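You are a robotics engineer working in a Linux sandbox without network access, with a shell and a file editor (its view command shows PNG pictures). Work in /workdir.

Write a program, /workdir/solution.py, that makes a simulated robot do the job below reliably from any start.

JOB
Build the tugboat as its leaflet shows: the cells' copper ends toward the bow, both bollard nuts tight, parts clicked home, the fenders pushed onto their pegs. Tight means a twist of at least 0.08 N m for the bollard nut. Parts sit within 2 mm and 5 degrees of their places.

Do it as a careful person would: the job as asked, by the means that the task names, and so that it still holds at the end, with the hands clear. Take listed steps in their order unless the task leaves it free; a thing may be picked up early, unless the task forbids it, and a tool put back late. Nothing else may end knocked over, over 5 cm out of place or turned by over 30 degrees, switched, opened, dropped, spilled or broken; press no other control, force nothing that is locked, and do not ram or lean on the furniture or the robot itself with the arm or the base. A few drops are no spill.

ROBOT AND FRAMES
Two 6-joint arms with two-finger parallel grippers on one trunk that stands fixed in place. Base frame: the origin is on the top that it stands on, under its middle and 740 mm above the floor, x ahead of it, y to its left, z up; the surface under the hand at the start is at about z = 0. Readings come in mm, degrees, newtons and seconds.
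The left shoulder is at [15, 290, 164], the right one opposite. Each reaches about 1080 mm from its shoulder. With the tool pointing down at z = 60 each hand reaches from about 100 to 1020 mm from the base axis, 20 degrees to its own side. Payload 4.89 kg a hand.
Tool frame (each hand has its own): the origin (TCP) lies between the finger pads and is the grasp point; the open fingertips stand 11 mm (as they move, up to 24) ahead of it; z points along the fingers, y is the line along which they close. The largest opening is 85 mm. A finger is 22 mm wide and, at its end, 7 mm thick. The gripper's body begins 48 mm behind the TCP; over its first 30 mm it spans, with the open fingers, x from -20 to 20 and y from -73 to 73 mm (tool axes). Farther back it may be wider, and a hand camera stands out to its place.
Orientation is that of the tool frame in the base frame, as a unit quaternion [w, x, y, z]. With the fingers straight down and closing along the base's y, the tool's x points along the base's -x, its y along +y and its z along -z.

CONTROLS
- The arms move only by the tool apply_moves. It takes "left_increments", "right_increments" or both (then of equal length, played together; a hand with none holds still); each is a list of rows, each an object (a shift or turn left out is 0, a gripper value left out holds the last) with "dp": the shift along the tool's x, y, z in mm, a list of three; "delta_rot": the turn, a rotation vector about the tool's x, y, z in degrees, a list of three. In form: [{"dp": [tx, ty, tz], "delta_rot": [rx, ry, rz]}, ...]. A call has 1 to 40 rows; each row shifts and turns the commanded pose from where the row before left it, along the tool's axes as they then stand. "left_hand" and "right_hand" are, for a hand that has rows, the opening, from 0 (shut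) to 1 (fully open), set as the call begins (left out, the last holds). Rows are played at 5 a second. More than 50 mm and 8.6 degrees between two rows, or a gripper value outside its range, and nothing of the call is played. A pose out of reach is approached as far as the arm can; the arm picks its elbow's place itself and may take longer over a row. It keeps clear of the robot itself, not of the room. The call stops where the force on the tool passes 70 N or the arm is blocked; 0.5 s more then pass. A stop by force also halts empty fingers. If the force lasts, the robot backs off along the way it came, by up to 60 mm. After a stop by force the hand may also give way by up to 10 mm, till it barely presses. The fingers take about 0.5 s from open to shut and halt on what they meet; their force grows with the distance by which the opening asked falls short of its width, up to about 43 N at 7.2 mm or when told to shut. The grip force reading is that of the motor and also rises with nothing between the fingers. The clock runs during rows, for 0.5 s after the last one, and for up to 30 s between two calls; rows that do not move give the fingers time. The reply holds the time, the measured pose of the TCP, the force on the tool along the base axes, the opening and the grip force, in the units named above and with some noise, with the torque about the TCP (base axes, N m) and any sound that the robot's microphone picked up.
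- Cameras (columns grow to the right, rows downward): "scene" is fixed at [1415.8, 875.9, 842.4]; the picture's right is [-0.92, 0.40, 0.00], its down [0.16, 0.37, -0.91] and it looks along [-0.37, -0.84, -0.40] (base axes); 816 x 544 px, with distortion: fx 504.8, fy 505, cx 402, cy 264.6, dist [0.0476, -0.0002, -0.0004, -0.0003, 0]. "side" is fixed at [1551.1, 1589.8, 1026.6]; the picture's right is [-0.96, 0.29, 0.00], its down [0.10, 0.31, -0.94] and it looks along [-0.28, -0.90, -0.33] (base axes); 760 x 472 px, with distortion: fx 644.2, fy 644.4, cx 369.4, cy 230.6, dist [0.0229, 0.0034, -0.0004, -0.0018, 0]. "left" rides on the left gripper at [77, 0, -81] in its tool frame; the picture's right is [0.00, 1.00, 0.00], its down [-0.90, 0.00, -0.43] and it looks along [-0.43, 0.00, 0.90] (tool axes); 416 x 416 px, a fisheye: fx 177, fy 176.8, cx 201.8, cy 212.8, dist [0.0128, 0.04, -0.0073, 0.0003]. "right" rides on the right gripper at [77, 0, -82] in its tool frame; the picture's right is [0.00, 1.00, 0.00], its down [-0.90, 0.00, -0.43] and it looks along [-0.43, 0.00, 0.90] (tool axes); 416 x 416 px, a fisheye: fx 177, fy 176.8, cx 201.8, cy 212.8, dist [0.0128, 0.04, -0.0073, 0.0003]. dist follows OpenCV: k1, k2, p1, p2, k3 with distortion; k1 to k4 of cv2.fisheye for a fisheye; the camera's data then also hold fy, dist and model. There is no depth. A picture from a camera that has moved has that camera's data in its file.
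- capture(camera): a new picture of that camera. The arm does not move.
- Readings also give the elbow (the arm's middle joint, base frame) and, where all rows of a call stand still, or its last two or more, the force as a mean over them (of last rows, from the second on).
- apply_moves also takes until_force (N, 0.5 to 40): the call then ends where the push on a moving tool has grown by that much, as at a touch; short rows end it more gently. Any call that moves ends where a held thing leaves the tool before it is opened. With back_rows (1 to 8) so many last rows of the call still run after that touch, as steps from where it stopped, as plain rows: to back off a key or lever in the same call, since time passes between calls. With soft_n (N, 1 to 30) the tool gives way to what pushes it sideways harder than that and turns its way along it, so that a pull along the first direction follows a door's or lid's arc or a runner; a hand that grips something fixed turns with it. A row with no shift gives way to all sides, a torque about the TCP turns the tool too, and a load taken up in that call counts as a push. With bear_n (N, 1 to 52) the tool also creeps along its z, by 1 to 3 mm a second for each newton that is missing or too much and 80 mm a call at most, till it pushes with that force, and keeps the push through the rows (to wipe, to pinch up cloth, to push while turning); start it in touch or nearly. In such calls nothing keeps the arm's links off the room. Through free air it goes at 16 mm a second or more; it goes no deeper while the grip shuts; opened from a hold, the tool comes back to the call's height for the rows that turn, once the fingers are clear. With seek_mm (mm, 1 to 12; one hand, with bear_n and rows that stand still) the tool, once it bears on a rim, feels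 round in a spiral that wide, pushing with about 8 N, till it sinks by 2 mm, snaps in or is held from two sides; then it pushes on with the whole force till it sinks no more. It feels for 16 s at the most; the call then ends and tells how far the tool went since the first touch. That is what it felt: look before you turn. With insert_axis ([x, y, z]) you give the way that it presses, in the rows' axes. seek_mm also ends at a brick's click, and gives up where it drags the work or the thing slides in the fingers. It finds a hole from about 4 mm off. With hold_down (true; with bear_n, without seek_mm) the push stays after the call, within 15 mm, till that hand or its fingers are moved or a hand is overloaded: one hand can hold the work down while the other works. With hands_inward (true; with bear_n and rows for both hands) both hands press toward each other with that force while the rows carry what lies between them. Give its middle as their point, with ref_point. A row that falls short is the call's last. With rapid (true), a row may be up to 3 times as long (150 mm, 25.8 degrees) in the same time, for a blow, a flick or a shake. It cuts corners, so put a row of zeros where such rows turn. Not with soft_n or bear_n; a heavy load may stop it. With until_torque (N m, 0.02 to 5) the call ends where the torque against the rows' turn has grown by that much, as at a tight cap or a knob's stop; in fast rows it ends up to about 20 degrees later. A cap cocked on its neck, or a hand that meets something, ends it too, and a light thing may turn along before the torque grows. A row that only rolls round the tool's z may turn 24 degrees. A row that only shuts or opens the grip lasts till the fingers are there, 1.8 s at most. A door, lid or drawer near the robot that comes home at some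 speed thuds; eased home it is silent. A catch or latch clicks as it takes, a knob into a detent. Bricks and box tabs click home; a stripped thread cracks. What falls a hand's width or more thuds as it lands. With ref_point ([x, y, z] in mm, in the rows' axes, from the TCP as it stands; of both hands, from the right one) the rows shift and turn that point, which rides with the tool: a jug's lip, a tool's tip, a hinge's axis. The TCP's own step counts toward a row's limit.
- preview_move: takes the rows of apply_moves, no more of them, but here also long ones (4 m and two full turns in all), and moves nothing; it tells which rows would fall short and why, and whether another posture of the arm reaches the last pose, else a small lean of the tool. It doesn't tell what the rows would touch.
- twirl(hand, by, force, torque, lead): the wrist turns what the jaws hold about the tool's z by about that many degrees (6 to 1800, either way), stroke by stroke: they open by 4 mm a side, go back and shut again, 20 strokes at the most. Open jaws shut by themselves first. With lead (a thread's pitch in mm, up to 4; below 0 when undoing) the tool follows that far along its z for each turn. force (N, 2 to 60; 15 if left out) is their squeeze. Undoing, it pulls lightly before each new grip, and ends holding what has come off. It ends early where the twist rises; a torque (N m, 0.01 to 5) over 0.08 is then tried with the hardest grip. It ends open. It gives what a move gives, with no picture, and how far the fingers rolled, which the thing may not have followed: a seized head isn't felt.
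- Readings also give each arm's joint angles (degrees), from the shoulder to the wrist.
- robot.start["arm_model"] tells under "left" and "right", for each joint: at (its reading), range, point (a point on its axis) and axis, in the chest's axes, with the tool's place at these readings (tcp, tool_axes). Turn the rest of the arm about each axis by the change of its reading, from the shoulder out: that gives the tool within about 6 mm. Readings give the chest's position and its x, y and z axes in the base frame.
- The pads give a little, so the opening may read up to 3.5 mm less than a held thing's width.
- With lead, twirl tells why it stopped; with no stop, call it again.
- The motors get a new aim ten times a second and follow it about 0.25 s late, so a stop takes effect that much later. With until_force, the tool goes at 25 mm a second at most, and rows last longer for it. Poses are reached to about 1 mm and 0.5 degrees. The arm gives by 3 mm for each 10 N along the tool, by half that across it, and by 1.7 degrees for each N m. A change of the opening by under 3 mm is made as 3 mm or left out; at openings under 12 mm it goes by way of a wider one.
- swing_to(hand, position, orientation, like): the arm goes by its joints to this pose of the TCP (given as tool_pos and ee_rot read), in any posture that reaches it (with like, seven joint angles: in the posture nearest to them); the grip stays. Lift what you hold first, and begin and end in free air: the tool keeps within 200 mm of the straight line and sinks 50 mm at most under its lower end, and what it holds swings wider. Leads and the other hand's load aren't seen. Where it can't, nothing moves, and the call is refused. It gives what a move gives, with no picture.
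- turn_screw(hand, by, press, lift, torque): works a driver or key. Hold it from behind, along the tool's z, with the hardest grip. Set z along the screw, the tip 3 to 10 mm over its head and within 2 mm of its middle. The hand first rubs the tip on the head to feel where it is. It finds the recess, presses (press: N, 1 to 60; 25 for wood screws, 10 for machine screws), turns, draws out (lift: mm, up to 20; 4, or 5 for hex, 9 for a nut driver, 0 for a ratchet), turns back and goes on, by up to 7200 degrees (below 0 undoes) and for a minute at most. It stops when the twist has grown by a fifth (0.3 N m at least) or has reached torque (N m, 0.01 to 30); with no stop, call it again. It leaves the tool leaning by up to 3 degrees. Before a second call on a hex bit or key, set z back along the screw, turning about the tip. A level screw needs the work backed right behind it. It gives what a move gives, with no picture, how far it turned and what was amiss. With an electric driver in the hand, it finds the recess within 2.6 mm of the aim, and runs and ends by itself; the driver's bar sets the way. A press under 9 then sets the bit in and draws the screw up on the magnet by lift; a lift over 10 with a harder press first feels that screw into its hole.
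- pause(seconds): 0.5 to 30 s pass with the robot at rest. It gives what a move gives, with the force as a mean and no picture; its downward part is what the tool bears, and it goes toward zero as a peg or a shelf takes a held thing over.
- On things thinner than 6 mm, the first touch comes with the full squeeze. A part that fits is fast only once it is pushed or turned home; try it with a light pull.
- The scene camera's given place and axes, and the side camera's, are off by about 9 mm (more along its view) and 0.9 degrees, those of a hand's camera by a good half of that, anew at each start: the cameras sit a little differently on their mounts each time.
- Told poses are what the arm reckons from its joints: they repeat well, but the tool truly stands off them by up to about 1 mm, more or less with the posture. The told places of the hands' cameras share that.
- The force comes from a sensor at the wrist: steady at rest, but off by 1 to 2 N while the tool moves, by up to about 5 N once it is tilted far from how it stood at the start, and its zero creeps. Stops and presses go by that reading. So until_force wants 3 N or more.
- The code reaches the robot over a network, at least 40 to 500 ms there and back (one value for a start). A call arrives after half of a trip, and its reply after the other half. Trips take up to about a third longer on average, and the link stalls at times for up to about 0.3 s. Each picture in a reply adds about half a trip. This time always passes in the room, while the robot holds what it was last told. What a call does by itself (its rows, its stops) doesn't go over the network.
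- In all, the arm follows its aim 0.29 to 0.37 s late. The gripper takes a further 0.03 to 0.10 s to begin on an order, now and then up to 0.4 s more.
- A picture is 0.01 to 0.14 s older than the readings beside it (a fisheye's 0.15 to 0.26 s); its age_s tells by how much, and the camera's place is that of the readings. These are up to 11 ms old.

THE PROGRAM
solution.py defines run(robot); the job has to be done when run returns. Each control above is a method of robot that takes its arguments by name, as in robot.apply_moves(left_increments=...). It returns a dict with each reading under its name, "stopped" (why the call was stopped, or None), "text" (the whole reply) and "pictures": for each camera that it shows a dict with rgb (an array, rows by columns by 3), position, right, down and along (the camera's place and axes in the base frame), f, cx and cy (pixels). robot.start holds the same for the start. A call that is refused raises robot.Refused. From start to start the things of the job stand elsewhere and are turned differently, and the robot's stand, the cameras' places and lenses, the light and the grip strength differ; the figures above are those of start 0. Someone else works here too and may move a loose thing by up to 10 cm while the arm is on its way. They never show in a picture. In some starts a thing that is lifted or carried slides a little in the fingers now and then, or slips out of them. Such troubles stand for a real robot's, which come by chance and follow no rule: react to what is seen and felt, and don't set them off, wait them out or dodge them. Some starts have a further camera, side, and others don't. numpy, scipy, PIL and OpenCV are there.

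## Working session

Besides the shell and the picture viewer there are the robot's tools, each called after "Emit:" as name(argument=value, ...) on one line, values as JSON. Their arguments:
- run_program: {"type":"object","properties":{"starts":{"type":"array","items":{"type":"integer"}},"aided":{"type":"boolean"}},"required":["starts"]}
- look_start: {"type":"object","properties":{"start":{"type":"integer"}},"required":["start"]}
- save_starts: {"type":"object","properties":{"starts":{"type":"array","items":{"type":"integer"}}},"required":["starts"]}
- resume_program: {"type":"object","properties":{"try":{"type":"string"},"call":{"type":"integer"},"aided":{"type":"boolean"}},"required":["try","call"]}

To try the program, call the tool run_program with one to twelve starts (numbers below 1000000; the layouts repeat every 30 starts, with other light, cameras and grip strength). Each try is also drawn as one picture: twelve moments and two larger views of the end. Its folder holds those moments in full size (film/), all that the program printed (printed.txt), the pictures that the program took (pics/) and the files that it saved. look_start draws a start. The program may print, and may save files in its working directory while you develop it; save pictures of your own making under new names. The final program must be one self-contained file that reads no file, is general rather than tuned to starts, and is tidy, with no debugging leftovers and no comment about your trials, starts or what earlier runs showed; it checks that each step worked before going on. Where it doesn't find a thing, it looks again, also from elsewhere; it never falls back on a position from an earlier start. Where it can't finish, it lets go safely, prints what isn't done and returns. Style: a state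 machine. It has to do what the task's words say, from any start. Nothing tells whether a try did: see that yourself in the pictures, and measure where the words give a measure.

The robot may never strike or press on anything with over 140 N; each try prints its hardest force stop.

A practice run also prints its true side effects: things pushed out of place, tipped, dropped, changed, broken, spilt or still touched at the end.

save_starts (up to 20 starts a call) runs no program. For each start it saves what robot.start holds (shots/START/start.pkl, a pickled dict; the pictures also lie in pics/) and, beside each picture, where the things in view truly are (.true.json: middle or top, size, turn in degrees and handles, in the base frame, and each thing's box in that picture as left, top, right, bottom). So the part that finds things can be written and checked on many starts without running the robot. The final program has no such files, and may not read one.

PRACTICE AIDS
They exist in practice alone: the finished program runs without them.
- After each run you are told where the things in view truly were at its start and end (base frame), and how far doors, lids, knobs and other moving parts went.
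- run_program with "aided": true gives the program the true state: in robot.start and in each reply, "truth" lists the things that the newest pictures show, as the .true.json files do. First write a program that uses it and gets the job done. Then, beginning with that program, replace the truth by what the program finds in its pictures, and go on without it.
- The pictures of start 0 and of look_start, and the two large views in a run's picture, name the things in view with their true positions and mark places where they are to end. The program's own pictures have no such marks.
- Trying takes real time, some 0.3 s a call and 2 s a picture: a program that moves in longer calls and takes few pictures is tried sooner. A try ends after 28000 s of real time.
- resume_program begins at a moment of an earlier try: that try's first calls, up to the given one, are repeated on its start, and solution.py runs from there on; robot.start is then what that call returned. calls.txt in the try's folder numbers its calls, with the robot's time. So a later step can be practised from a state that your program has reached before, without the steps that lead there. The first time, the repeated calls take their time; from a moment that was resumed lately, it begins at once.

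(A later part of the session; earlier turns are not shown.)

```bash
cd /workdir && cat src/80_states*
```

```text
# ---------------------------------------------------------------------------------------------
# The state machine
# ---------------------------------------------------------------------------------------------

MOST_SETBACKS = 16
LIGHT_PUSH, FIRM_PUSH, HARDEST_PUSH = 15.0, 30.0, 50.0
NUT_PITCH, NUT_TORQUE, NUT_LEAD = 1.5, 0.14, 20.5


class Builder(Planner):
    """Each state is a method that does one step, checks it and returns the next state."""

    def __init__(self, robot):
        super().__init__(robot)
        self.todo = list(SEATS)
        self.setbacks = self.surveys = self.presses = self.proud = 0
        self.hand = self.part = self.fitted = self.pushed = self.doubted = self.attempt = None
        self.last_seen = None
        self.wide, self.leaflet_home = [], None
        self.hindered = self.tight = self.sought = self.inspected = False
        self.resume = self.wake

    @property
    def seat(self):
        return self.todo[0]

    @property
    def way(self):
        return self.boat.pose[:3, :3] @ self.seat.way

    @property
    def wanted(self):
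        return Counter(seat.kind for seat in self.todo)

    def boat_but(self, seats):
        return boat_with([seat for seat in SEATS if seat not in seats])

    def handy(self, point):
        """The hand that gets over a point more easily."""
        return min(self.hands, key=lambda hand: (self.strain(hand, stance(point + 55 * EZ, 0))
                                                 + 0.3 * (hand is not self.hand), -hand.side * point[1]))

    def close_ups(self, point, back, past, slants=((-80, 22), (0, -10), (80, 22))):
        """Pictures of a place from several sides, taken by the hand that gets there best."""
        hand = self.hand = self.handy(point)
        slants = sorted(slants, reverse=bool(heading(-hand.pose[:2, 0]) > 0))
        views = self.look(hand, [(point, yaw, tilt, (5, 0, back)) for yaw, tilt in slants], past)
        if len(views) < 2:
            views += self.look(hand, [(point, yaw, 0, (60, 0, back + 30)) for yaw in (-45, 45)])
        if len(views) < 2:
            raise Trouble("there is no room to look")
        return views

    def track_boat(self, views, shape, others):
        """Bring the boat's pose up to date."""
        finds = []
        for reach in (1, 4, 10, 35):
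            pose = climb(shape, self.boat.pose, views, reach * np.array([1, 1, 0, 0, 0, 0.6]), others, 3 + reach // 4)
            pose = fit(shape, pose, views, (1, 1, 0.02, 0.01, 0.01, 1), others)
            total, most = scores(shape, pose, views, others=others)
            finds.append((total[0] * (1 - 0.001 * reach), most, pose))
            total, most, pose = max(finds, key=lambda find: find[0])
            if reach >= 10 and total > (0.2 if self.sought else 0.4) * most:
                self.boat.pose = pose
                return
        raise Strayed("the boat is not where it was")

    def seated_tool(self, back=0.0):
        """Where the tool is when the part in it stands so far short of its seat."""
        return shift(*-back * self.way) @ self.boat.pose @ self.fitted @ self.hand.grasp.tool

    def shortfall(self):
        return float((self.seated_tool() - self.hand.pose)[:3, 3] @ self.way)

    def let_go(self, hand, way=-EZ):
        """Open the fingers a little and draw them away, first back along the way that they came."""
        load, hand.load = hand.load, None
        self.still(hand, 2, hand.grasp.width + OPEN_TO_LEAVE)
        part = Thing(load.kind, hand.pose @ load.pose)
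        if way[2] > -0.5:
            self.go(hand, hand.line(hand.pose, shift(*-16 * way) @ hand.pose, 5))
        self.lift(hand, 30)
        return part

    def slide_leaflet(self, to):
        """Push the leaflet along its length with shut fingers till it stands at some y, and see that it does."""
        leaflet = self.fixtures[LEAFLET]
        for tolerance in (10, 15, 15):
            start, by = leaflet.pose, to - leaflet.pose[1, 3]
            if abs(by) < tolerance:
                return
            hand = self.right if by > 0 else self.left
            tool = shift(-72, hand.side * 210, 130) @ turn(EY, 35) @ stance(
                (0, 0, 0), -90 * hand.side, -10, (-11, 0, tip_lead(0) - 18))
            beside = shift(y=18 * hand.side) @ tool
            self.park(self.other(hand), by)
            self.travel(hand, start @ beside @ shift(z=-60), 0)
            self.feel(hand, start @ beside)
            self.feel(hand, start @ shift(y=by) @ tool, 25)
            leaflet.pose = start @ shift(y=(inverse(start) @ hand.pose - tool)[1, 3])
            for pose in (beside, beside @ shift(z=-60)):
                self.go(hand, hand.line(hand.pose, leaflet.pose @ pose, 15))
            views = self.look(hand, [((x, leaflet.pose[1, 3] + hand.side * y, 300), 0, -30)
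                                     for x, y in ((460, 150), (500, 0))])
            for rough in (1, 1, 0.4):
                leaflet.pose = climb(LEAFLET.shape, leaflet.pose, views, rough * np.array([15, 45, 0, 0, 0, 4]))
        if abs(to - leaflet.pose[1, 3]) > 25:
            raise Trouble("the leaflet does not slide")

    # Getting to know the bench

    def wake(self):
        for hand in self.hands:
            self.go(hand, hand.line(hand.pose, raised(hand.pose, max(340 - hand.pose[2, 3], 1)), 45))
        for hand in sorted(self.hands, key=lambda hand: -hand.side * hand.pose[1, 3]):
            self.travel(hand, stance((500, hand.side * 240, 340), 0), WIDEST)
        return self.find_hull

    def find_hull(self):
        """Find the hull and the things round it roughly, from high up."""
        for x in (0, 60, -50):
            self.wide = []
            for hand in self.hands:
                for place, tilt in (((540 + x, hand.side * 180, 260), 0), ((440 + x, hand.side * 240, 300), -30)):
                    self.travel(hand, stance(place, 0, tilt))
                    self.wide.append(self.snap(hand))
            pose = find_boat(HULL, Patch(self.wide, (500, 0), (250, 400), []), [])
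            if pose is not None:
                self.boat = Thing(HULL, pose)
                self.note_fixtures()
                return self.calibrate
        raise Trouble("the hull is nowhere to be seen")

    def note_fixtures(self):
        for hand in self.hands:
            balance([view for view in self.wide if view.camera is hand.camera], shift(*self.boat.pose[:3, 3] + 62 * EX))
        found = find_fixtures(self.boat.pose, self.wide)[1:]
        self.fixtures = {kind: Thing(kind, pose) for kind, (_, pose) in zip((WORKMAT, BENCHTOP, LEAFLET), found)}

    def calibrate(self):
        """Learn how each camera sits on its hand, from views all round the hull."""
        for hand in self.hands:
            point = self.boat.pose[:3, 3] + 30 * EZ
            views = self.look(hand, [(point, -hand.side * yaw, tilt, seen_at) for yaw, tilt, seen_at in (
                (-80, 0, (30, 0, 85)), (0, 20, (10, 30, 95)), (0, -20, (50, -40, 105)), (90, 0, (0, 0, 80)),
                (80, 10, (80, 40, 95)), (130, -20, (20, -30, 90)), (170, 15, (60, 0, 110)))])
            if len(views) < 4:
                raise Trouble("there is no room to look at the hull")
            self.boat.pose = calibrate(HULL.shape, self.boat.pose, views)
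            if rate(HULL, self.boat.pose, views, [])[1] < 0.5:
                raise Trouble("the views of the hull do not agree")
            self.wide += views[-1:]
        self.note_fixtures()
        self.wide, self.resume = [], self.choose
        return self.survey

    def survey(self):
        """Look the whole bench over for the parts still wanted, each time from other places."""
        mat, views = self.fixtures[WORKMAT].pose, []
        yaw, height, out = ((0, 130, 0), (70, 120, 40), (-70, 150, 80))[self.surveys % 3]
        self.surveys += 1
        for hand in sorted(self.hands, key=lambda hand: abs(hand.pose[1, 3])):
            views += self.look(hand, [((mat[0, 3] + dx * way, mat[1, 3] + hand.side * dy, 0), yaw, 0, (77, 0, height))
                                      for dy, way in ((100, 1), (240, -1), (370 + out, 1)) for dx in (-125, 0, 125)])
        others = self.others(*self.loose)
        patch = Patch(views, mat[:2, 3] + (10, 0), (200 + out, 480 + out), others)
        self.loose = take_stock(self.wanted, patch, mat, others)
        return self.choose

    def slide_needed(self):
        """How far the leaflet has to go for the arms to get to the next part, or to where it may lie."""
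        places = [(thing.middle, 3 if thing.kind is self.seat.kind else 0) for thing in self.loose]
        if not any(weight for _, weight in places):
            places.append((carry(self.fixtures[WORKMAT].pose, (150, 350 * (-1) ** self.surveys, 0)), 3))

        def want(place, by):
            hand = self.left if place[1] > 0 else self.right
            room = max(self.arm_gap(hand, stance(place + 20 * EZ, 0, tilt), slid=by) for tilt in (0, -25))
            return np.clip(18 - room, 0, 60)

        if all(want(place, 0) < 8 for place, weight in places if weight):
            return 0
        slides = [0] + [by for by in range(-200, 201, 10) if abs(self.fixtures[LEAFLET].pose[1, 3] + by) < 150
                        and abs(by) > 10 and self.home(self.left if by > 0 else self.right, by)[0] > 10]
        return min(slides, key=lambda by: sum((weight + 0.2) * want(place, by) for place, weight in places)
                   + 0.05 * abs(by) + 10 * bool(by))

    def make_room(self):
        """Slide the leaflet out of an arm's way. It is put back at the end."""
        y = self.fixtures[LEAFLET].pose[1, 3]
        self.leaflet_home = y if self.leaflet_home is None else self.leaflet_home
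        self.setbacks, self.hindered = self.setbacks + 1, False
        self.slide_leaflet(y + self.slide_needed())
        return self.choose

    def seek_boat(self):
        """Seek the boat round the place where it was, from high up."""
        hand, (x, y), views = self.hand, self.boat.pose[:2, 3], []
        for dx, dy in ((40, -70), (120, 0), (40, 70)):
            self.travel(hand, stance((x + dx, y + dy, 300), 0))
            views.append(self.snap(hand))
        others = self.others(self.boat)
        pose = find_boat(self.boat.kind, Patch(views, (x, y), (150, 150), others), others)
        if pose is None:
            raise Strayed("the boat is nowhere to be seen")
        self.boat.pose, self.sought = pose, np.linalg.norm((pose - self.boat.pose)[:3, 3]) < 5
        return self.route if hand.load else self.resume

    # Taking a part

    def choose(self):
        if not self.todo:
            return None if self.inspected else self.inspect
        parts = [thing for thing in self.loose if thing.kind is self.seat.kind]
        if self.hindered and self.slide_needed():
            return self.make_room
        if not parts:
            self.setbacks, self.hindered = self.setbacks + 2, True
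            return self.survey
        self.part = min(parts, key=lambda part: self.strain(self.handy(part.middle), stance(part.middle, 0)))
        return self.examine

    def examine(self):
        """Look at the part closely, to see what it is and how it lies."""
        part, others = self.part, self.others(self.part)
        views = self.close_ups(part.middle, 28 + 0.9 * part.kind.shape.radius, others)
        open_to = self.wanted - Counter(FENDER for thing in self.loose if thing.kind is FENDER and thing is not part)
        rivals = [kind for group in ALIKE if part.kind in group for kind in group if open_to[kind] or kind is part.kind]
        share, self.part = max(recognise(rivals, part.middle * (1, 1, 0), views, others, part), key=lambda find: find[0])
        self.loose.remove(part)
        if share < self.part.kind.sure * (0.4 if self.doubts(self.part, 8) else 1):
            self.last_seen, self.doubted = part.middle, self.part.middle
            return self.hunt
        self.part.pose = scrutinise(self.part, views, others)
        self.part.pose = level_out(self.part, views, others)
        self.loose = [thing for thing in self.loose if not thing.overlaps(self.part)]
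        self.proud, aside = self.misfit(self.part)
        if self.part.kind is self.seat.kind and aside < 3.5 and (
                self.proud < 9 if self.part.kind is NUT else self.pushed and abs(self.proud) < 3.5):
            return self.judge
        self.loose.append(self.part)
        if self.part.kind is not self.seat.kind:
            return self.choose
        if np.linalg.norm(self.part.middle - part.middle) > 25:
            self.setbacks += 1
            return self.examine
        return self.pick

    def doubts(self, part, within):
        """Whether a find at this place has been doubted once already."""
        return self.doubted is not None and np.linalg.norm(self.doubted - part.middle) < within

    def misfit(self, part):
        """How far a part stands out of its seat, and how far it is out of line with it."""
        place = Thing(self.seat.kind, self.boat.pose @ self.seat.pose)
        off = place.middle - part.middle
        askew = np.radians(mismatch(part.kind, place.pose, part.pose)) * part.kind.shape.radius
        return off @ self.way, np.hypot(np.linalg.norm(np.cross(off, self.way)), askew)

    def hunt(self):
        """Seek a part round the place where it was last seen."""
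        self.setbacks, self.resume = self.setbacks + 1, self.choose
        hand, others = self.handy(self.last_seen), self.others()
        views = self.look(hand, [((self.last_seen[0] + dx, self.last_seen[1] + dy, 0), 0, 0, (77, 0, 135))
                                 for dx, dy in ((-65, -65), (65, -65), (65, 65), (-65, 65))])
        found = search({self.seat.kind: 1}, Patch(views, self.last_seen[:2], (150, 150), others, 200), others)
        self.loose += found
        if not found:
            return self.choose
        self.part = found[0]
        return self.examine

    def pick(self):
        part, others = self.part, self.others(self.part)
        plan = self.choose_grasp(part, self.seat)
        if plan is None:
            return self.make_room if self.slide_needed() else self.clear_part
        self.hand, grasp, part.pose = hand, _, _ = plan
        shape, tool = part.kind.shape, part.pose @ grasp.tool
        self.attempt = hand, tool
        way = way_in(tool)
        above = carry(part.pose, shape.corners)[:, 2].max() + 10 - carry(tool, gripper(grasp.opening).corners)[:, 2].min()
        self.park(self.other(hand))
        self.travel(hand, shift(*way * above / way[2]) @ tool, grasp.opening)

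        view = self.snap(hand)
        pose, turned = (fit(shape, guess, [view], (1, 1, 0.02, 0.01, 0.01, 1.5), others)
                        for guess in (part.pose, end_for_end(part.kind, part.pose)))
        share, rival = (rate(part.kind, guess, [view], others)[1] for guess in (pose, turned))
        doubtful = share < part.kind.sure or rival > share + 0.02 and not part.kind.round
        if doubtful and not self.doubts(part, 2) and view.sees(part.middle[None], others)[0]:
< truncated lines 293-326 >
...nd.pose @ inverse(start) @ self.boat.pose))
        fast = comes[0] > stays[0] + 0.1 * most
        self.report = stays[0] / most, comes[0] / most  # DEV
        if fast:
            self.go(hand, hand.line(hand.pose, start, 4))
        return fast

    def leave_in_boat(self):
        """Let go of a part that is fast in the boat. If that is in its seat, go on from there."""
        self.pushed = self.hand, self.hand.load
        self.part = self.let_go(self.hand)
        self.proud, aside = self.misfit(self.part)
        if aside > 8:
            self.loose.append(self.part)
            raise Trouble(f"the {self.part.kind.name} sticks in the boat")
        self.fitted = inverse(self.boat.pose) @ shift(*self.proud * self.way) @ self.part.pose
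        return self.judge

    def clear_part(self):
        """Nudge a part that is hemmed in out to where the fingers have room."""
        self.hand, tool, stroke = hand, _, _ = self.nudging(self.part)
        self.setbacks += 1
        self.shunned.append((hand, tool))
        self.park(self.other(hand))
        self.travel(hand, raised(tool, 18), 0)
        self.settle(hand, raised(tool, 10), 0.6)
        self.feel(hand, tool, 3)
        self.play(hand, hand.line(hand.pose, shift(*stroke) @ hand.pose, 2), until_force=12)
        self.part.pose = shift(*0.7 * stroke) @ self.part.pose
        self.lift(hand, 30)
        return self.examine

    def hold(self, hand, load, grasp):
        hand.load, hand.grasp = load, Grasp(inverse(load.pose), grasp.width, grasp.opening)

    def route(self):
        """Take the part to its seat if the hand can set it there as it holds it."""
        cost, pose = self.seating(self.hand, self.hand.grasp, self.seat, self.others(), DETOUR + 2 * TURN_OVER)
        if pose is None or self.place_to_lay(cost)[1] is not None:
            return self.lay_down
        self.fitted = inverse(self.boat.pose) @ pose
        return self.align

    def place_to_lay(self, limit, foresee=False):
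        hand, others = self.hand, self.others()
        spots = self.free_spots(hand, hand.pose[:3, 3], others)
        return self.laying(hand, hand.grasp, self.seat, spots, others, limit, foresee)

    def lay_down(self):
        """Set the part on the mat, turned toward the way that it has to stand."""
        hand, (_, pose) = self.hand, self.place_to_lay(np.inf, foresee=True)
        if pose is None:
            raise Trouble(f"no room to lay the {hand.load.kind.name} down")
        self.setbacks, self.resume = self.setbacks + 1, self.choose
        tool = pose @ hand.grasp.tool
        self.shunned.append((hand, tool))
        self.travel(hand, raised(tool, 20))
        self.feel(hand, raised(tool, -1.5), 3.5)
        self.part = self.let_go(hand)
        self.loose.append(self.part)
        return self.examine

    # Seating it

    def slip(self, view):
        """Bring the part's place in the fingers up to date. Returns how far it has slid."""
        hand, others = self.hand, self.others()
        shape, before, axes = hand.load.kind.shape, view.tool @ hand.load.pose, view.tool[:3, :3]
        pose = climb(shape, before, [view], (0.3, 0, 3, 0, 4, 0), others, axes=axes)
        (old, most), (new, _) = (scores(shape, place, [view], others=others) for place in (before, pose))
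        self.report = (new[0] - old[0]) / most, old[0] / most, (carry(pose, shape.middle) - carry(before, shape.middle)) @ axes, spin(inverse(before) @ pose)  # DEV
        if new[0] - old[0] < 0.33 * most:
            pose = before
        view.carried.append((shape, pose))
        self.hold(hand, Thing(hand.load.kind, inverse(view.tool) @ pose), hand.grasp)
        return np.linalg.norm(carry(pose, shape.corners) - carry(before, shape.corners), axis=1).max()

    def align(self):
        """Bring the part over its seat, and see how it lies in the fingers and how the boat stands."""
        hand, seat, views = self.hand, self.seat, []
        aside = 110 * self.boat.pose[:3, 1] * np.sign(self.boat.pose[0, 1]) * (seat.kind is DECK)
        for offset in (aside + 45 * EZ, 0 * EZ):
            self.travel(hand, shift(*offset) @ self.seated_tool(seat.entry + 8))
            views.append(self.snap(hand))
            if self.slip(views[-1]) > 4:
                return self.lay_down
            self.track_boat(views, self.boat.kind.shape, self.others(self.boat))
        self.presses, self.sought = 0, False
        return self.insert

    def shove(self, zero, force, **options):
        """Push the part along its way, unless it has clicked. Returns whether it sticks on the rim of its seat."""
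        if not self.clicked:
            self.bear(self.hand, self.way, force, **options)
            self.ease(self.hand, self.way, zero)
        return not self.clicked and self.shortfall() > 0.6 * self.seat.entry

    def insert(self):
        """Push the part in. The other hand backs the boat against a push from the side."""
        hand, seat = self.hand, self.seat
        if seat.kind is FENDER:
            helper, (_, pose) = self.other(hand), self.backing(hand, self.seated_tool(), seat)
            if pose is None:
                raise Trouble("the other hand can't back the boat")
            self.travel(helper, shift(*8 * self.way) @ pose, 0)
            self.settle(helper, pose, 0.6)
        self.settle(hand, self.seated_tool(min(seat.entry + 3, self.shortfall())))
        zero, self.clicked, self.pushed, self.resume = hand.force, False, (hand, hand.load), self.check
        force = {NUT: 5, SLUG: 5, FENDER: LIGHT_PUSH + 10 * self.presses}.get(seat.kind, FIRM_PUSH)
        self.feel(hand, self.seated_tool(-3))
        stuck = self.shove(zero, force) and self.shove(zero, max(force, 8), seek_mm=4)
        if seat.kind not in (NUT, FENDER) and not (stuck and seat.kind is MAST):
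            stuck = self.shove(zero, HARDEST_PUSH)
        if seat.kind is FENDER:
            self.play(helper, helper.line(helper.pose, shift(*12 * self.way) @ helper.pose, 5))
        if stuck:
            self.play(hand, hand.line(hand.pose, shift(*-(seat.entry + 5) * self.way) @ hand.pose, 4))
            raise Trouble(f"the {seat.name} does not go in")
        if seat.kind is NUT:
            return self.start_nut
        self.let_go(hand, self.way)
        return self.check

    def twirl(self, hand, degrees, torque):
        return self.note(self.robot.twirl(hand=hand.name, by=degrees, force=15, torque=torque, lead=NUT_PITCH))

    def start_nut(self):
        self.hand.load = None
        self.twirl(self.hand, 450, 0.05)
        self.proud = self.shortfall()
        return self.tighten

    def tighten(self):
        """One hand holds the deck down at the far end while the other screws the nut tight."""
        grip = stance(carry(self.boat.pose @ self.seat.pose, self.proud * EZ), 0, 0, (0, 0, NUT_LEAD))
        side = np.sign(grip[1, 3] - self.boat.pose[1, 3])
        hand = next(hand for hand in self.hands if hand.side == side)
        helper = self.other(hand)
        if hand is not self.hand or self.presses:
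            self.park(helper)
            self.travel(hand, raised(grip, 25), 32)
            self.settle(hand, grip)
        self.hand = hand
        place = carry(self.boat.pose, (-79 if self.seat.pose[0, 3] > 0 else 68, 0, DECK_TOP))
        rest = stance(place, 90 * side, 12, (11, 0, tip_lead(0)))
        self.travel(helper, raised(rest, 10), 0)
        self.feel(helper, raised(rest, -4))
        self.bear(helper, -EZ, 10, hold_down=True)
        for _ in range(4):
            stopped = self.twirl(hand, 1080, NUT_TORQUE)
            if stopped:
                break
        self.tight = "torque" in (stopped or "")
        self.lift(hand, 30)
        self.lift(helper, 30)
        return self.check

    def sitting(self, seat, place, views, others):
        """How far a part stands out of its place, or None if it isn't in line with it; and its pose."""
        shape, axes = seat.kind.shape, self.boat.pose[:3, :3]
        lined = climb(shape, place, views, np.r_[3 * np.abs(seat.way), 0, 0, 0], others, 3, axes=axes)
        lined = fit(shape, lined, views, np.r_[0.3 + np.abs(seat.way), 1, 1, 1], others, axes=axes)
        free = fit(shape, climb(shape, lined, views, (1.5, 1.5, 3, 4, 4, 4), others), views, (1, 1, 1, 2, 2, 2), others)
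        turned = fit(shape, end_for_end(seat.kind, free), views, (1, 1, 1, 2, 2, 2), others)
        shares = [total[0] / (most + 10) for total, most in (scores(shape, pose, views, others=others)
                                                             for pose in (lined, free, turned))]
        if shares.pop() > shares[1] + 0.04 and not (seat.kind.round or seat.kind.twins):
            return None, turned
        offs = [(carry(pose, shape.middle) - carry(place, shape.middle)) @ axes for pose in (lined, free)]
        askew = np.linalg.norm(np.cross(offs[1], seat.way)) > 2.5 or mismatch(seat.kind, free, place) > 12
        self.report = offs, mismatch(seat.kind, free, place), shares  # DEV
        if max(shares) < 0.12 or askew and shares[1] > shares[0] + 0.1:
            return None, free
        return -offs[0] @ seat.way, free if shares[1] > shares[0] + 0.02 else lined

    def check(self):
        """See whether the part is home."""
        seat = self.seat
        shape, place = seat.kind.shape, self.boat.pose @ seat.pose
        views = self.close_ups(carry(place, shape.middle), 50 + 0.4 * shape.radius, self.others(), ((-70, 5), (70, 5)))
        self.track_boat(views, self.boat.kind.shape if seat.kind is not DECK else self.boat_but(self.todo[1:]).shape,
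                        self.others(self.boat) + [(shape, place)] * (seat.kind is not DECK))
        self.proud, pose = self.sitting(seat, self.boat.pose @ seat.pose, views, self.others())
        self.part = Thing(seat.kind, pose)
        return self.judge

    def judge(self):
        """Tick the part off, or drive it further, or take it up again."""
        seat = self.seat
        firm = {NUT: self.tight, FENDER: True}.get(seat.kind, self.clicked or self.presses)
        if self.proud is not None and self.proud < 1.6 + 0.7 * self.presses and firm:
            return self.tick_off
        if self.proud is not None and self.presses < 2:
            self.presses += 1
            return {NUT: self.tighten, FENDER: self.regrip}.get(seat.kind, self.press)
        self.setbacks, self.resume = self.setbacks + 1, self.choose
        self.loose.append(self.part)
        return self.examine if self.proud is None else self.pick

    def regrip(self):
        """Take hold of the part again, to push it further."""
        self.hand, load = self.pushed
        hand = self.hand
        self.park(self.other(hand))
        self.travel(hand, self.seated_tool(self.proud + 16), hand.grasp.opening)
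        self.settle(hand, self.seated_tool(self.proud))
        self.still(hand, 2, 0)
        hand.load = load
        return self.insert

    def press(self):
        """Push the part home with the fingertips: shut, or astride the top of the mast."""
        hand, seat = self.hand, self.seat
        place, opening = self.boat.pose @ seat.pose, 8 * (seat.kind is MAST)
        middle, top = carry(place, seat.kind.shape.middle), carry(place, seat.kind.shape.corners)[:, 2].max()
        tool = stance(middle, 90 * -hand.side, 0, (0, 0, tip_lead(opening)))
        self.travel(hand, raised(tool, top - middle[2] + seat.entry + 3), opening)
        if not self.feel(hand, tool):
            raise Trouble(f"the fingers did not meet the {seat.name}")
        self.bear(hand, -EZ, HARDEST_PUSH)
        self.lift(hand, 30)
        return self.check

    def tick_off(self):
        self.todo.pop(0)
        self.boat.kind = self.boat_but(self.todo)
        self.setbacks, self.presses, self.shunned, self.pushed, self.resume = 0, 0, [], None, self.choose
        self.hindered = self.tight = self.clicked = self.sought = False
        return self.choose

    def inspect(self):
        """Look the finished boat over from all sides. An outer part that is gone has to be fitted again."""
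        point = self.boat.pose[:3, 3] + 70 * EZ
        views = self.close_ups(point, 135, (), ((-90, 0), (0, 0), (90, 0), (170, 0)))
        self.track_boat(views, self.boat.kind.shape, self.others(self.boat))
        for seat in SEATS:
            if seat.kind in (NUT, WINCH, RING, MAST, FENDER):
                others = self.others(self.boat) + [(self.boat_but([seat]).shape, self.boat.pose)]
                total, most = scores(seat.kind.shape, self.boat.pose @ seat.pose, views, others=others)
                self.todo += [seat] * bool(total[0] < -0.1 * most - 5)
        self.boat.kind, self.inspected = self.boat_but(self.todo), True
        return self.choose

    # When things go wrong, and the end

    def recover(self):
        """Draw the hands up out of whatever they met, and take the step up again."""
        self.shunned += [self.attempt] if self.attempt else []
        self.attempt = None
        for hand in self.hands:
            if hand.pose[2, 3] < 200:
                self.lift(hand, 40)
        return self.lay_down if self.hand and self.hand.load else self.resume

    def after(self, trouble):
        """The state that follows a step that went wrong."""
        self.setbacks, self.hindered = self.setbacks + 1, not isinstance(trouble, (Slipped, Strayed))
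        if isinstance(trouble, Slipped):
            self.last_seen = carry(self.hand.pose, self.hand.load.middle)
            self.hand.load, self.resume = None, self.check if self.resume == self.check else self.hunt
        return self.seek_boat if isinstance(trouble, Strayed) else self.recover

    def set_down(self):
        """Lower what is still held onto a free place of the mat, or else where the hand is."""
        hand = self.hand
        if hand and hand.load:
            try:
                self.lay_down()
            except Trouble:
                self.feel(hand, raised(hand.pose, -hand.pose[2, 3]))
                hand.load = None
                self.still(hand, 2, hand.opening + OPEN_TO_LEAVE)
                self.lift(hand, 60)

    def put_leaflet_back(self):
        if self.leaflet_home is not None:
            self.slide_leaflet(self.leaflet_home)

    def withdraw(self):
        for hand in self.hands:
            self.park(hand)


def run(robot):
    builder = Builder(robot)
    state = builder.wake
    while state and builder.setbacks <= MOST_SETBACKS:
        try:
            state = state()
        except (Trouble, robot.Refused) as trouble:
            state = builder.after(trouble)
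    for state in (builder.set_down, builder.put_leaflet_back, builder.withdraw):
        try:
            state()
        except (Trouble, robot.Refused) as trouble:
            print(f"Not done ({state.__name__}): {trouble}.")
    if builder.todo:
        print("Not fitted:", ", ".join(seat.name for seat in builder.todo))
```

```bash
cd /workdir && sed -n 288,330p src/80_states.py && cat src/70_plan.py
```

```text
        pose, turned = (fit(shape, guess, [view], (1, 1, 0.02, 0.01, 0.01, 1.5), others)
                        for guess in (part.pose, end_for_end(part.kind, part.pose)))
        share, rival = (rate(part.kind, guess, [view], others)[1] for guess in (pose, turned))
        doubtful = share < part.kind.sure or rival > share + 0.02 and not part.kind.round
        if doubtful and not self.doubts(part, 2) and view.sees(part.middle[None], others)[0]:
            self.doubted = part.middle
            return self.examine
        if share > part.kind.sure:
            part.pose, tool = pose, pose @ grasp.tool

        self.settle(hand, shift(*way * (above - 5) / way[2]) @ tool, 0.6)
        if self.feel(hand, tool, 6) and np.linalg.norm((hand.pose - tool)[:3, 3]) > 3:
            raise Trouble(f"the fingers met something over the {part.kind.name}")
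        self.settle(hand, tool, 0.6)
        self.still(hand, 2, 0)
        if not -(7 if part.kind is FENDER else 4) < hand.opening - grasp.width < 2.5:
            self.still(hand, 2, grasp.opening)
            raise Trouble(f"the fingers did not close well on the {part.kind.name}")
        held = inverse(grasp.tool)
        middle = carry(held, shape.middle)
        miss = inverse(hand.pose) @ tool
        step = np.r_[carry(miss, middle) - middle, spin(miss)] * (1, 0, 1, 0, 1, 0)
        self.hold(hand, Thing(part.kind, nudge(held, step, middle)), grasp)
        self.loose.remove(part)
        aboard = ground(part.middle[None], [self.boat.placed])[0] > 0
        if aboard and self.is_fast(hand):
            return self.leave_in_boat
        self.lift(hand, 25)
        return self.lay_down if doubtful and aboard else self.route

    def is_fast(self, hand):
        """Lift a part a little off the boat. If the boat comes along, set both down again."""
        start, shape, others = hand.pose, self.boat.kind.shape, self.others(self.boat)
        self.lift(hand, 12)
        view = self.snap(hand)
        view.carried.append((hand.load.kind.shape, hand.pose @ hand.load.pose))
        (stays, most), (comes, _) = (
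            scores(shape, climb(shape, pose, [view], (2, 2, 0, 0, 0, 1), others), [view], others=others)
            for pose in (self.boat.pose, hand.pose @ inverse(start) @ self.boat.pose))
        fast = comes[0] > stays[0] + 0.1 * most
        self.report = stays[0] / most, comes[0] / most  # DEV
        if fast:
            self.go(hand, hand.line(hand.pose, start, 4))

# ---------------------------------------------------------------------------------------------
# Choosing how to hold a part
# ---------------------------------------------------------------------------------------------

STEEPEST = 56.0
DETOUR, TURN_OVER = 14.0, 40.0
OPEN_TO_LEAVE = 6


@dataclass(eq=False)
class Grasp:
    """The tool's pose in a part's frame, the fingers' width on it and before, and its riskiness."""
    tool: np.ndarray
    width: int
    opening: int
    cost: float = 0.0


@functools.lru_cache(maxsize=None)
def grasps(kind):
    found = []
    for (point, axis, width), sign in itertools.product(kind.grips, (1, -1)):
        frame, across = shift(*point), np.roll(axis, 1)
        frame[:3, :3] = np.column_stack([np.cross(sign * axis, across), sign * axis, across])
        by_ends = kind.round and axis is EZ
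        for degrees in np.arange(0, 15 if by_ends else 360, 7.5):
            turned = frame @ turn(EY, degrees)
            for depth, aside, spare in itertools.product((3, 4.5, 7, 11), (0, 4, -4, 7, -7), (12, 6)):
                cost = 10 / depth + 0.04 * aside ** 2 + 0.5 * (12 - spare) + 3 * by_ends
                found.append(Grasp(turned @ shift(aside, 0, depth - tip_lead(width)), width, width + spare, cost))
    return found


def leaning(poses, options, most=STEEPEST):
    """The cost of the tool's lean, for each pose of a part and each grasp."""
    upward = np.array(poses)[:, 2, :3] @ np.array([grasp.tool[:3, 2] for grasp in options]).T
    degrees = np.degrees(np.arccos(np.clip(-upward, -1, 1)))
    return np.where(degrees <= most, 0.05 * degrees + 0.0015 * degrees ** 2, np.inf)


def lowest(poses, options):
    """How high the lowest fingertip corner stands, for each pose of a part and each grasp."""
    tips = np.array([[(x, y * (grasp.width / 2 + 4), tip_lead(grasp.width), 1) for x in (-11, 11) for y in (-1, 1)]
                     for grasp in options])
    return np.einsum("pi,gij,gkj->pgk", np.array(poses)[:, 2], [grasp.tool for grasp in options], tips, optimize=True).min(2)


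def lack(room):
    """The cost of having so little room."""
    return np.where(room > -0.5, 1.5 * np.maximum(3 - room, 0) ** 2, np.inf)


def fall(rests, options):
    """From how high a part has to be let go for the fingers to keep off the mat, and the cost."""
    height = np.maximum(3 - lowest(rests, options), 0)
    return height, np.where(height < 7.5, height, np.inf) + leaning(rests, options)


def detours(seat):
    """Each way to lay a part down, with the cost of the quarter turns that it then still needs."""
    kind, found = seat.kind, []
    for down in kind.downs:
        rest = resting(kind, down, 0)
        up = min((guise[2, :3] for guise in guises(kind, seat.pose)), key=lambda up: angle(rest[2, :3], up))
        hinged = kind.round or any(abs(axis @ up) + abs(axis @ rest[2, :3]) < 0.3 for _, axis, _ in kind.grips)
        found.append((DETOUR + TURN_OVER * (round(angle(rest[2, :3], up) / 90) + (not hinged)), guises(kind, rest)))
    return found


def outlook(seat, pose, floor):
    """For each grasp of a lying part, the least costs of taking it so, of then seating it and of laying it down."""
    options, poses = grasps(seat.kind), guises(seat.kind, pose)
    picks = (leaning(poses, options) + lack(lowest(poses, options) - floor)).min(0)
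    direct = leaning(guises(seat.kind, seat.pose), options, seat.lean).min(0)
    later = np.min([cost + fall(rests, options)[1].min(0) for cost, rests in detours(seat)], axis=0)
    return picks + [grasp.cost for grasp in options], direct, later


def sequels(seat, rest):
    """A few unlike grasps that best get a part on from the way that it lies."""
    picks, *onward = outlook(seat, rest, 0)
    costs, found = picks + np.minimum(*onward), {}
    for index in np.argsort(costs)[:np.count_nonzero(costs < costs.min() + 12)]:
        grasp = grasps(seat.kind)[index]
        found.setdefault(tuple(np.round(2 * grasp.tool[:3, :3]).ravel()), grasp)
    return list(found.values())[:4]


def squeeze(tool, width, opening, way, others):
    """The cost of the room that the hand lacks at a pose and on its way there."""
    room = min(3.0, carry(tool, gripper(width).corners)[:, 2].min())
    for wide, back in ((width, 0), (opening, 0), (opening, 12), (opening, 35)):
        if room > -0.5:
            room = min(room, gap(gripper(wide), shift(*-back * way) @ tool, others, 3))
    return float(lack(room))


class Planner(Shop):
    """Weighs hands, grasps and places against each other."""

    def __init__(self, robot):
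        super().__init__(robot)
        self.shunned, self.known_backings = [], {}

    def strain(self, hand, tool):
        """The cost of a pose to an arm. Poses like one that led to trouble cost more."""
        room = self.arm_gap(hand, tool)
        if room < 4:
            return np.inf
        failures = sum(who is hand and np.linalg.norm((tool - old)[:3, 3]) < 30
                       and np.linalg.norm(spin(inverse(old) @ tool)) < 25 for who, old in self.shunned)
        across = -hand.side * tool[1, 3]
        return max(0.0, 15 - room) + 0.004 * max(0.0, across) + 0.05 * max(0.0, across - 200) + 8 * failures

    def easiest(self, hand, grasp, poses, limit, hindrance, most=STEEPEST):
        """Of some poses of a part, the one at which a hand holds it most easily, with the cost."""
        leans, best = leaning(poses, [grasp], most)[:, 0], (np.inf, None)
        tools = [pose @ grasp.tool for pose in poses]
        costs = [lean + self.strain(hand, tool) if lean < limit else np.inf for lean, tool in zip(leans, tools)]
        for index in np.argsort(costs, kind="stable"):
            if costs[index] >= min(limit, best[0]) - 0.05:
                break
            cost = costs[index] + hindrance(poses[index], tools[index])
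            if cost < min(limit, best[0]):
                best = cost, poses[index]
        return best

    def picking(self, hand, grasp, part, limit):
        others = self.others(part)

        def hindrance(pose, tool):
            if gap(gripper(grasp.opening), tool, [part.placed], 2) < 1.5:
                return np.inf
            return squeeze(tool, grasp.width, grasp.opening, way_in(tool), others) + 12 * abs(tool[2, 1])

        return self.easiest(hand, grasp, guises(part.kind, part.pose), limit, hindrance)

    def seating(self, hand, grasp, seat, others, limit):
        way = self.boat.pose[:3, :3] @ seat.way

        def hindrance(pose, tool):
            cost = squeeze(tool, grasp.width, grasp.width + OPEN_TO_LEAVE, way, others)
            return cost + self.backing(hand, tool, seat)[0] if seat.kind is FENDER and cost < limit else cost

        return self.easiest(hand, grasp, guises(seat.kind, self.boat.pose @ seat.pose), limit, hindrance, seat.lean)

    def backings(self, helper, seat):
        """The poses in which a hand's shut fingers back the peg opposite a fender's, with their costs."""
        key = helper, seat, self.boat.pose.tobytes(), self.fixtures[LEAFLET].pose.tobytes()
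        if key not in self.known_backings:
            peg = self.boat.pose @ shift(*seat.pose[:3, 3] * (1, 0, 1) + (PEG_END + 1) * seat.way - EZ)
            tips = gripper(0).corners[gripper(0).corners[:, 2] > tip_lead(0) - 11]
            found = self.known_backings[key] = []
            for tilt, lean, roll in itertools.product((5, 15, 25), (-20, 0, 20, 40), (0, 90, 180, 270)):
                tool = turn(EY, helper.side * lean) @ stance((0, 0, 0), heading(-seat.way), tilt) @ turn(EZ, roll)
                out = carry(tool, tips) @ seat.way
                pose = peg @ tool @ shift(*-tips[out < out.min() + 0.3].mean(0))
                cost = self.strain(helper, pose) + 0.02 * (tilt + abs(lean))
                if cost < np.inf and gap(gripper(0), pose, self.others(*self.loose), 1) > 0:
                    found.append((cost + float(lack(gap(gripper(0), raised(pose, 25), self.others(), 3))), pose))
            found.sort(key=lambda backing: backing[0])
        return self.known_backings[key]

    def backing(self, hand, tool, seat):
        """The best pose for the other hand to back the boat in while a fender is pushed on, with its cost."""
        best = np.inf, None
        for cost, pose in self.backings(self.other(hand), seat):
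            if cost < best[0]:
                room = min(self.apart(hand, tool, pose), self.apart(hand, raised(tool, 30), pose))
                cost += 0.5 * max(0.0, 25 - room)
                best = (cost, pose) if room > 8 and cost < best[0] else best
        return best

    def free_spots(self, hand, near, others):
        """The roomiest places on the mat that a hand gets to easily."""
        ticks = [np.arange(-half - 6, half + 9, 6) for half in MAT_HALF]
        points = carry(self.fixtures[WORKMAT].pose, list(itertools.product(*ticks, [0.0])))
        free = np.abs(ground(points, others)[0] - MAT_TOP) < 0.7
        room = 6 * cv2.distanceTransform(free.reshape(len(ticks[0]), -1).astype(np.uint8), cv2.DIST_L2, 5).ravel()
        merit, spots = np.minimum(room, 60) - 0.04 * np.linalg.norm(points - near, axis=1), []
        merit[room < 20] = -np.inf
        while len(spots) < 4 and merit.max() > -np.inf:
            spot = points[merit.argmax()]
            merit[np.linalg.norm(points - spot, axis=1) < 45] = -np.inf
            if self.strain(hand, stance(spot + 30 * EZ, 0)) < 1:
                spots.append(spot)
        return spots

    def retaking(self, part, options):
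        """The cost of taking a part that has been laid down, with the easiest of some grasps."""
        least = TURN_OVER - DETOUR
        for grasp, hand in itertools.product(options, self.hands):
            least = min(least, self.picking(hand, grasp, part, least)[0])
        return least

    def laying(self, hand, grasp, seat, spots, others, limit, foresee=False):
        """The best place and way to lay a part down, so as to take it anew."""
        def hindrance(pose, tool):
            if gap(seat.kind.shape, raised(pose, 6), others, 5) < 4.5 or abs(tool[2, 1]) > 0.2:
                return np.inf
            cost = squeeze(tool, grasp.width, grasp.width + OPEN_TO_LEAVE, -EZ, others)
            if foresee and cost < np.inf:
                cost += self.retaking(Thing(seat.kind, raised(pose, -height)), options)
            return cost

        best = np.inf, None
        for cost, rests in sorted(detours(seat), key=lambda detour: detour[0]):
            heights, costs = (column[:, 0] for column in fall(rests, [grasp]))
            height, rest = heights[costs.argmin()], rests[costs.argmin()]
            options = sequels(seat, rest) if foresee else []
            for rank, spot in enumerate(spots):
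                extra = cost + height + 0.3 * rank
                if cost + costs.min() + 0.3 * rank < min(limit, best[0]):
                    poses = [shift(*spot + height * EZ) @ turn(EZ, yaw) @ rest for yaw in range(0, 360, 30)]
                    own, pose = self.easiest(hand, grasp, poses, min(limit, best[0]) - extra, hindrance)
                    best = best if pose is None else (extra + own, pose)
        return best

    def choose_grasp(self, part, seat):
        """The hand, the grasp and the part's matching pose that get it to its seat most easily, or None."""
        options, others = grasps(part.kind), self.others(part)
        around = part.middle + np.insert(circle((0, 0), 12, 8), 2, 0, axis=1)
        floor = min(carry(part.pose, part.kind.shape.corners)[:, 2].min(), ground(around, others)[0].min())
        picks, direct, later = outlook(seat, part.pose, floor)
        spots = {hand: self.free_spots(hand, part.middle, others) for hand in self.hands}
        hands = sorted(self.hands, key=lambda hand: -hand.side * part.middle[1])
        bounds, best, plan = np.concatenate([picks + direct, picks + later]), 150.0, None
        for index in np.argsort(bounds):
            if bounds[index] > best - 0.3:
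                break
            grasp, onward = options[index % len(options)], bounds[index] - picks[index % len(options)]
            for hand in hands:
                cost, pose = self.picking(hand, grasp, part, best - grasp.cost - onward)
                left = best - grasp.cost - cost
                if pose is not None:
                    cost += grasp.cost + (self.seating(hand, grasp, seat, others, left) if index < len(options) else
                                          self.laying(hand, grasp, seat, spots[hand], others, left))[0]
                if cost < best:
                    best, plan = cost, (hand, grasp, pose)
        return plan

    def way_out(self, part):
        """The level direction away from what stands closest to a part, or else toward the mat's middle."""
        shape, ticks = part.kind.shape, np.linspace(-1, 1, 31) * (part.kind.shape.radius + 25)
        points = part.middle + list(itertools.product(ticks, ticks, [0.0]))
        walls = points[ground(points, self.others(part))[0] > carry(part.pose, shape.corners)[:, 2].min() + 3]
        weights = (3 + np.maximum(shape.distance(carry(inverse(part.pose), walls)), 0)) ** -3.0
        inward = unit(self.fixtures[WORKMAT].pose[:3, 3] - part.middle)
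        return unit((weights @ unit(part.middle - walls) + 1e-3 * inward) * (1, 1, 0))

    def nudging(self, part):
        """The hand, the pose and the stroke with which shut fingers get a part clear of what hems it in.

        They push it from behind or, where there is no room for that, roll it by its top.
        """
        shape, others, out = part.kind.shape, self.others(part), heading(self.way_out(part))
        top = np.append(part.middle[:2], ground(part.middle[None], [part.placed])[0])
        best, plan = np.inf, None
        for swerve in (0, -40, 40, -80, 80):
            frame = shift(*top) @ turn(EZ, out + swerve)
            if gap(shape, shift(*12 * frame[:3, 0] + 2 * EZ) @ part.pose, others, 2) < 0 and swerve:
                continue
            x, y, z = carry(inverse(frame) @ part.pose, shape.cloud).T
            tries = [(-sink, roll, x[(abs(y) < 13) & (z > -sink - 1)].min() - half, sink, 22)
                     for roll, half in ((0, 13), (90, 10), (180, 13), (270, 10)) for sink in (6, 3.5)]
            tries += [(12, roll, -back, 4, 14 + 2 * back) for roll in (0, 180) for back in (4, 0, -3) if not swerve]
            for hand, tilt, (cost, roll, start, sink, stroke) in itertools.product(self.hands, (0, -15, 15), tries):
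                tool = frame @ stance((start, 0, -sink), roll, tilt, (0, 0, tip_lead(0)))
                cost += 0.3 * abs(swerve) + 0.2 * (abs(tilt) - stroke) + self.strain(hand, tool)
                for share in (0, 1):
                    if cost < best:
                        cost += lack(gap(gripper(0), shift(*share * stroke * frame[:3, 0]) @ tool, others, 3))
                if cost < best:
                    best, plan = cost, (hand, tool, stroke * frame[:3, 0])
        if plan is None:
            raise Trouble(f"no way to take the {part.kind.name}")
        return plan
```

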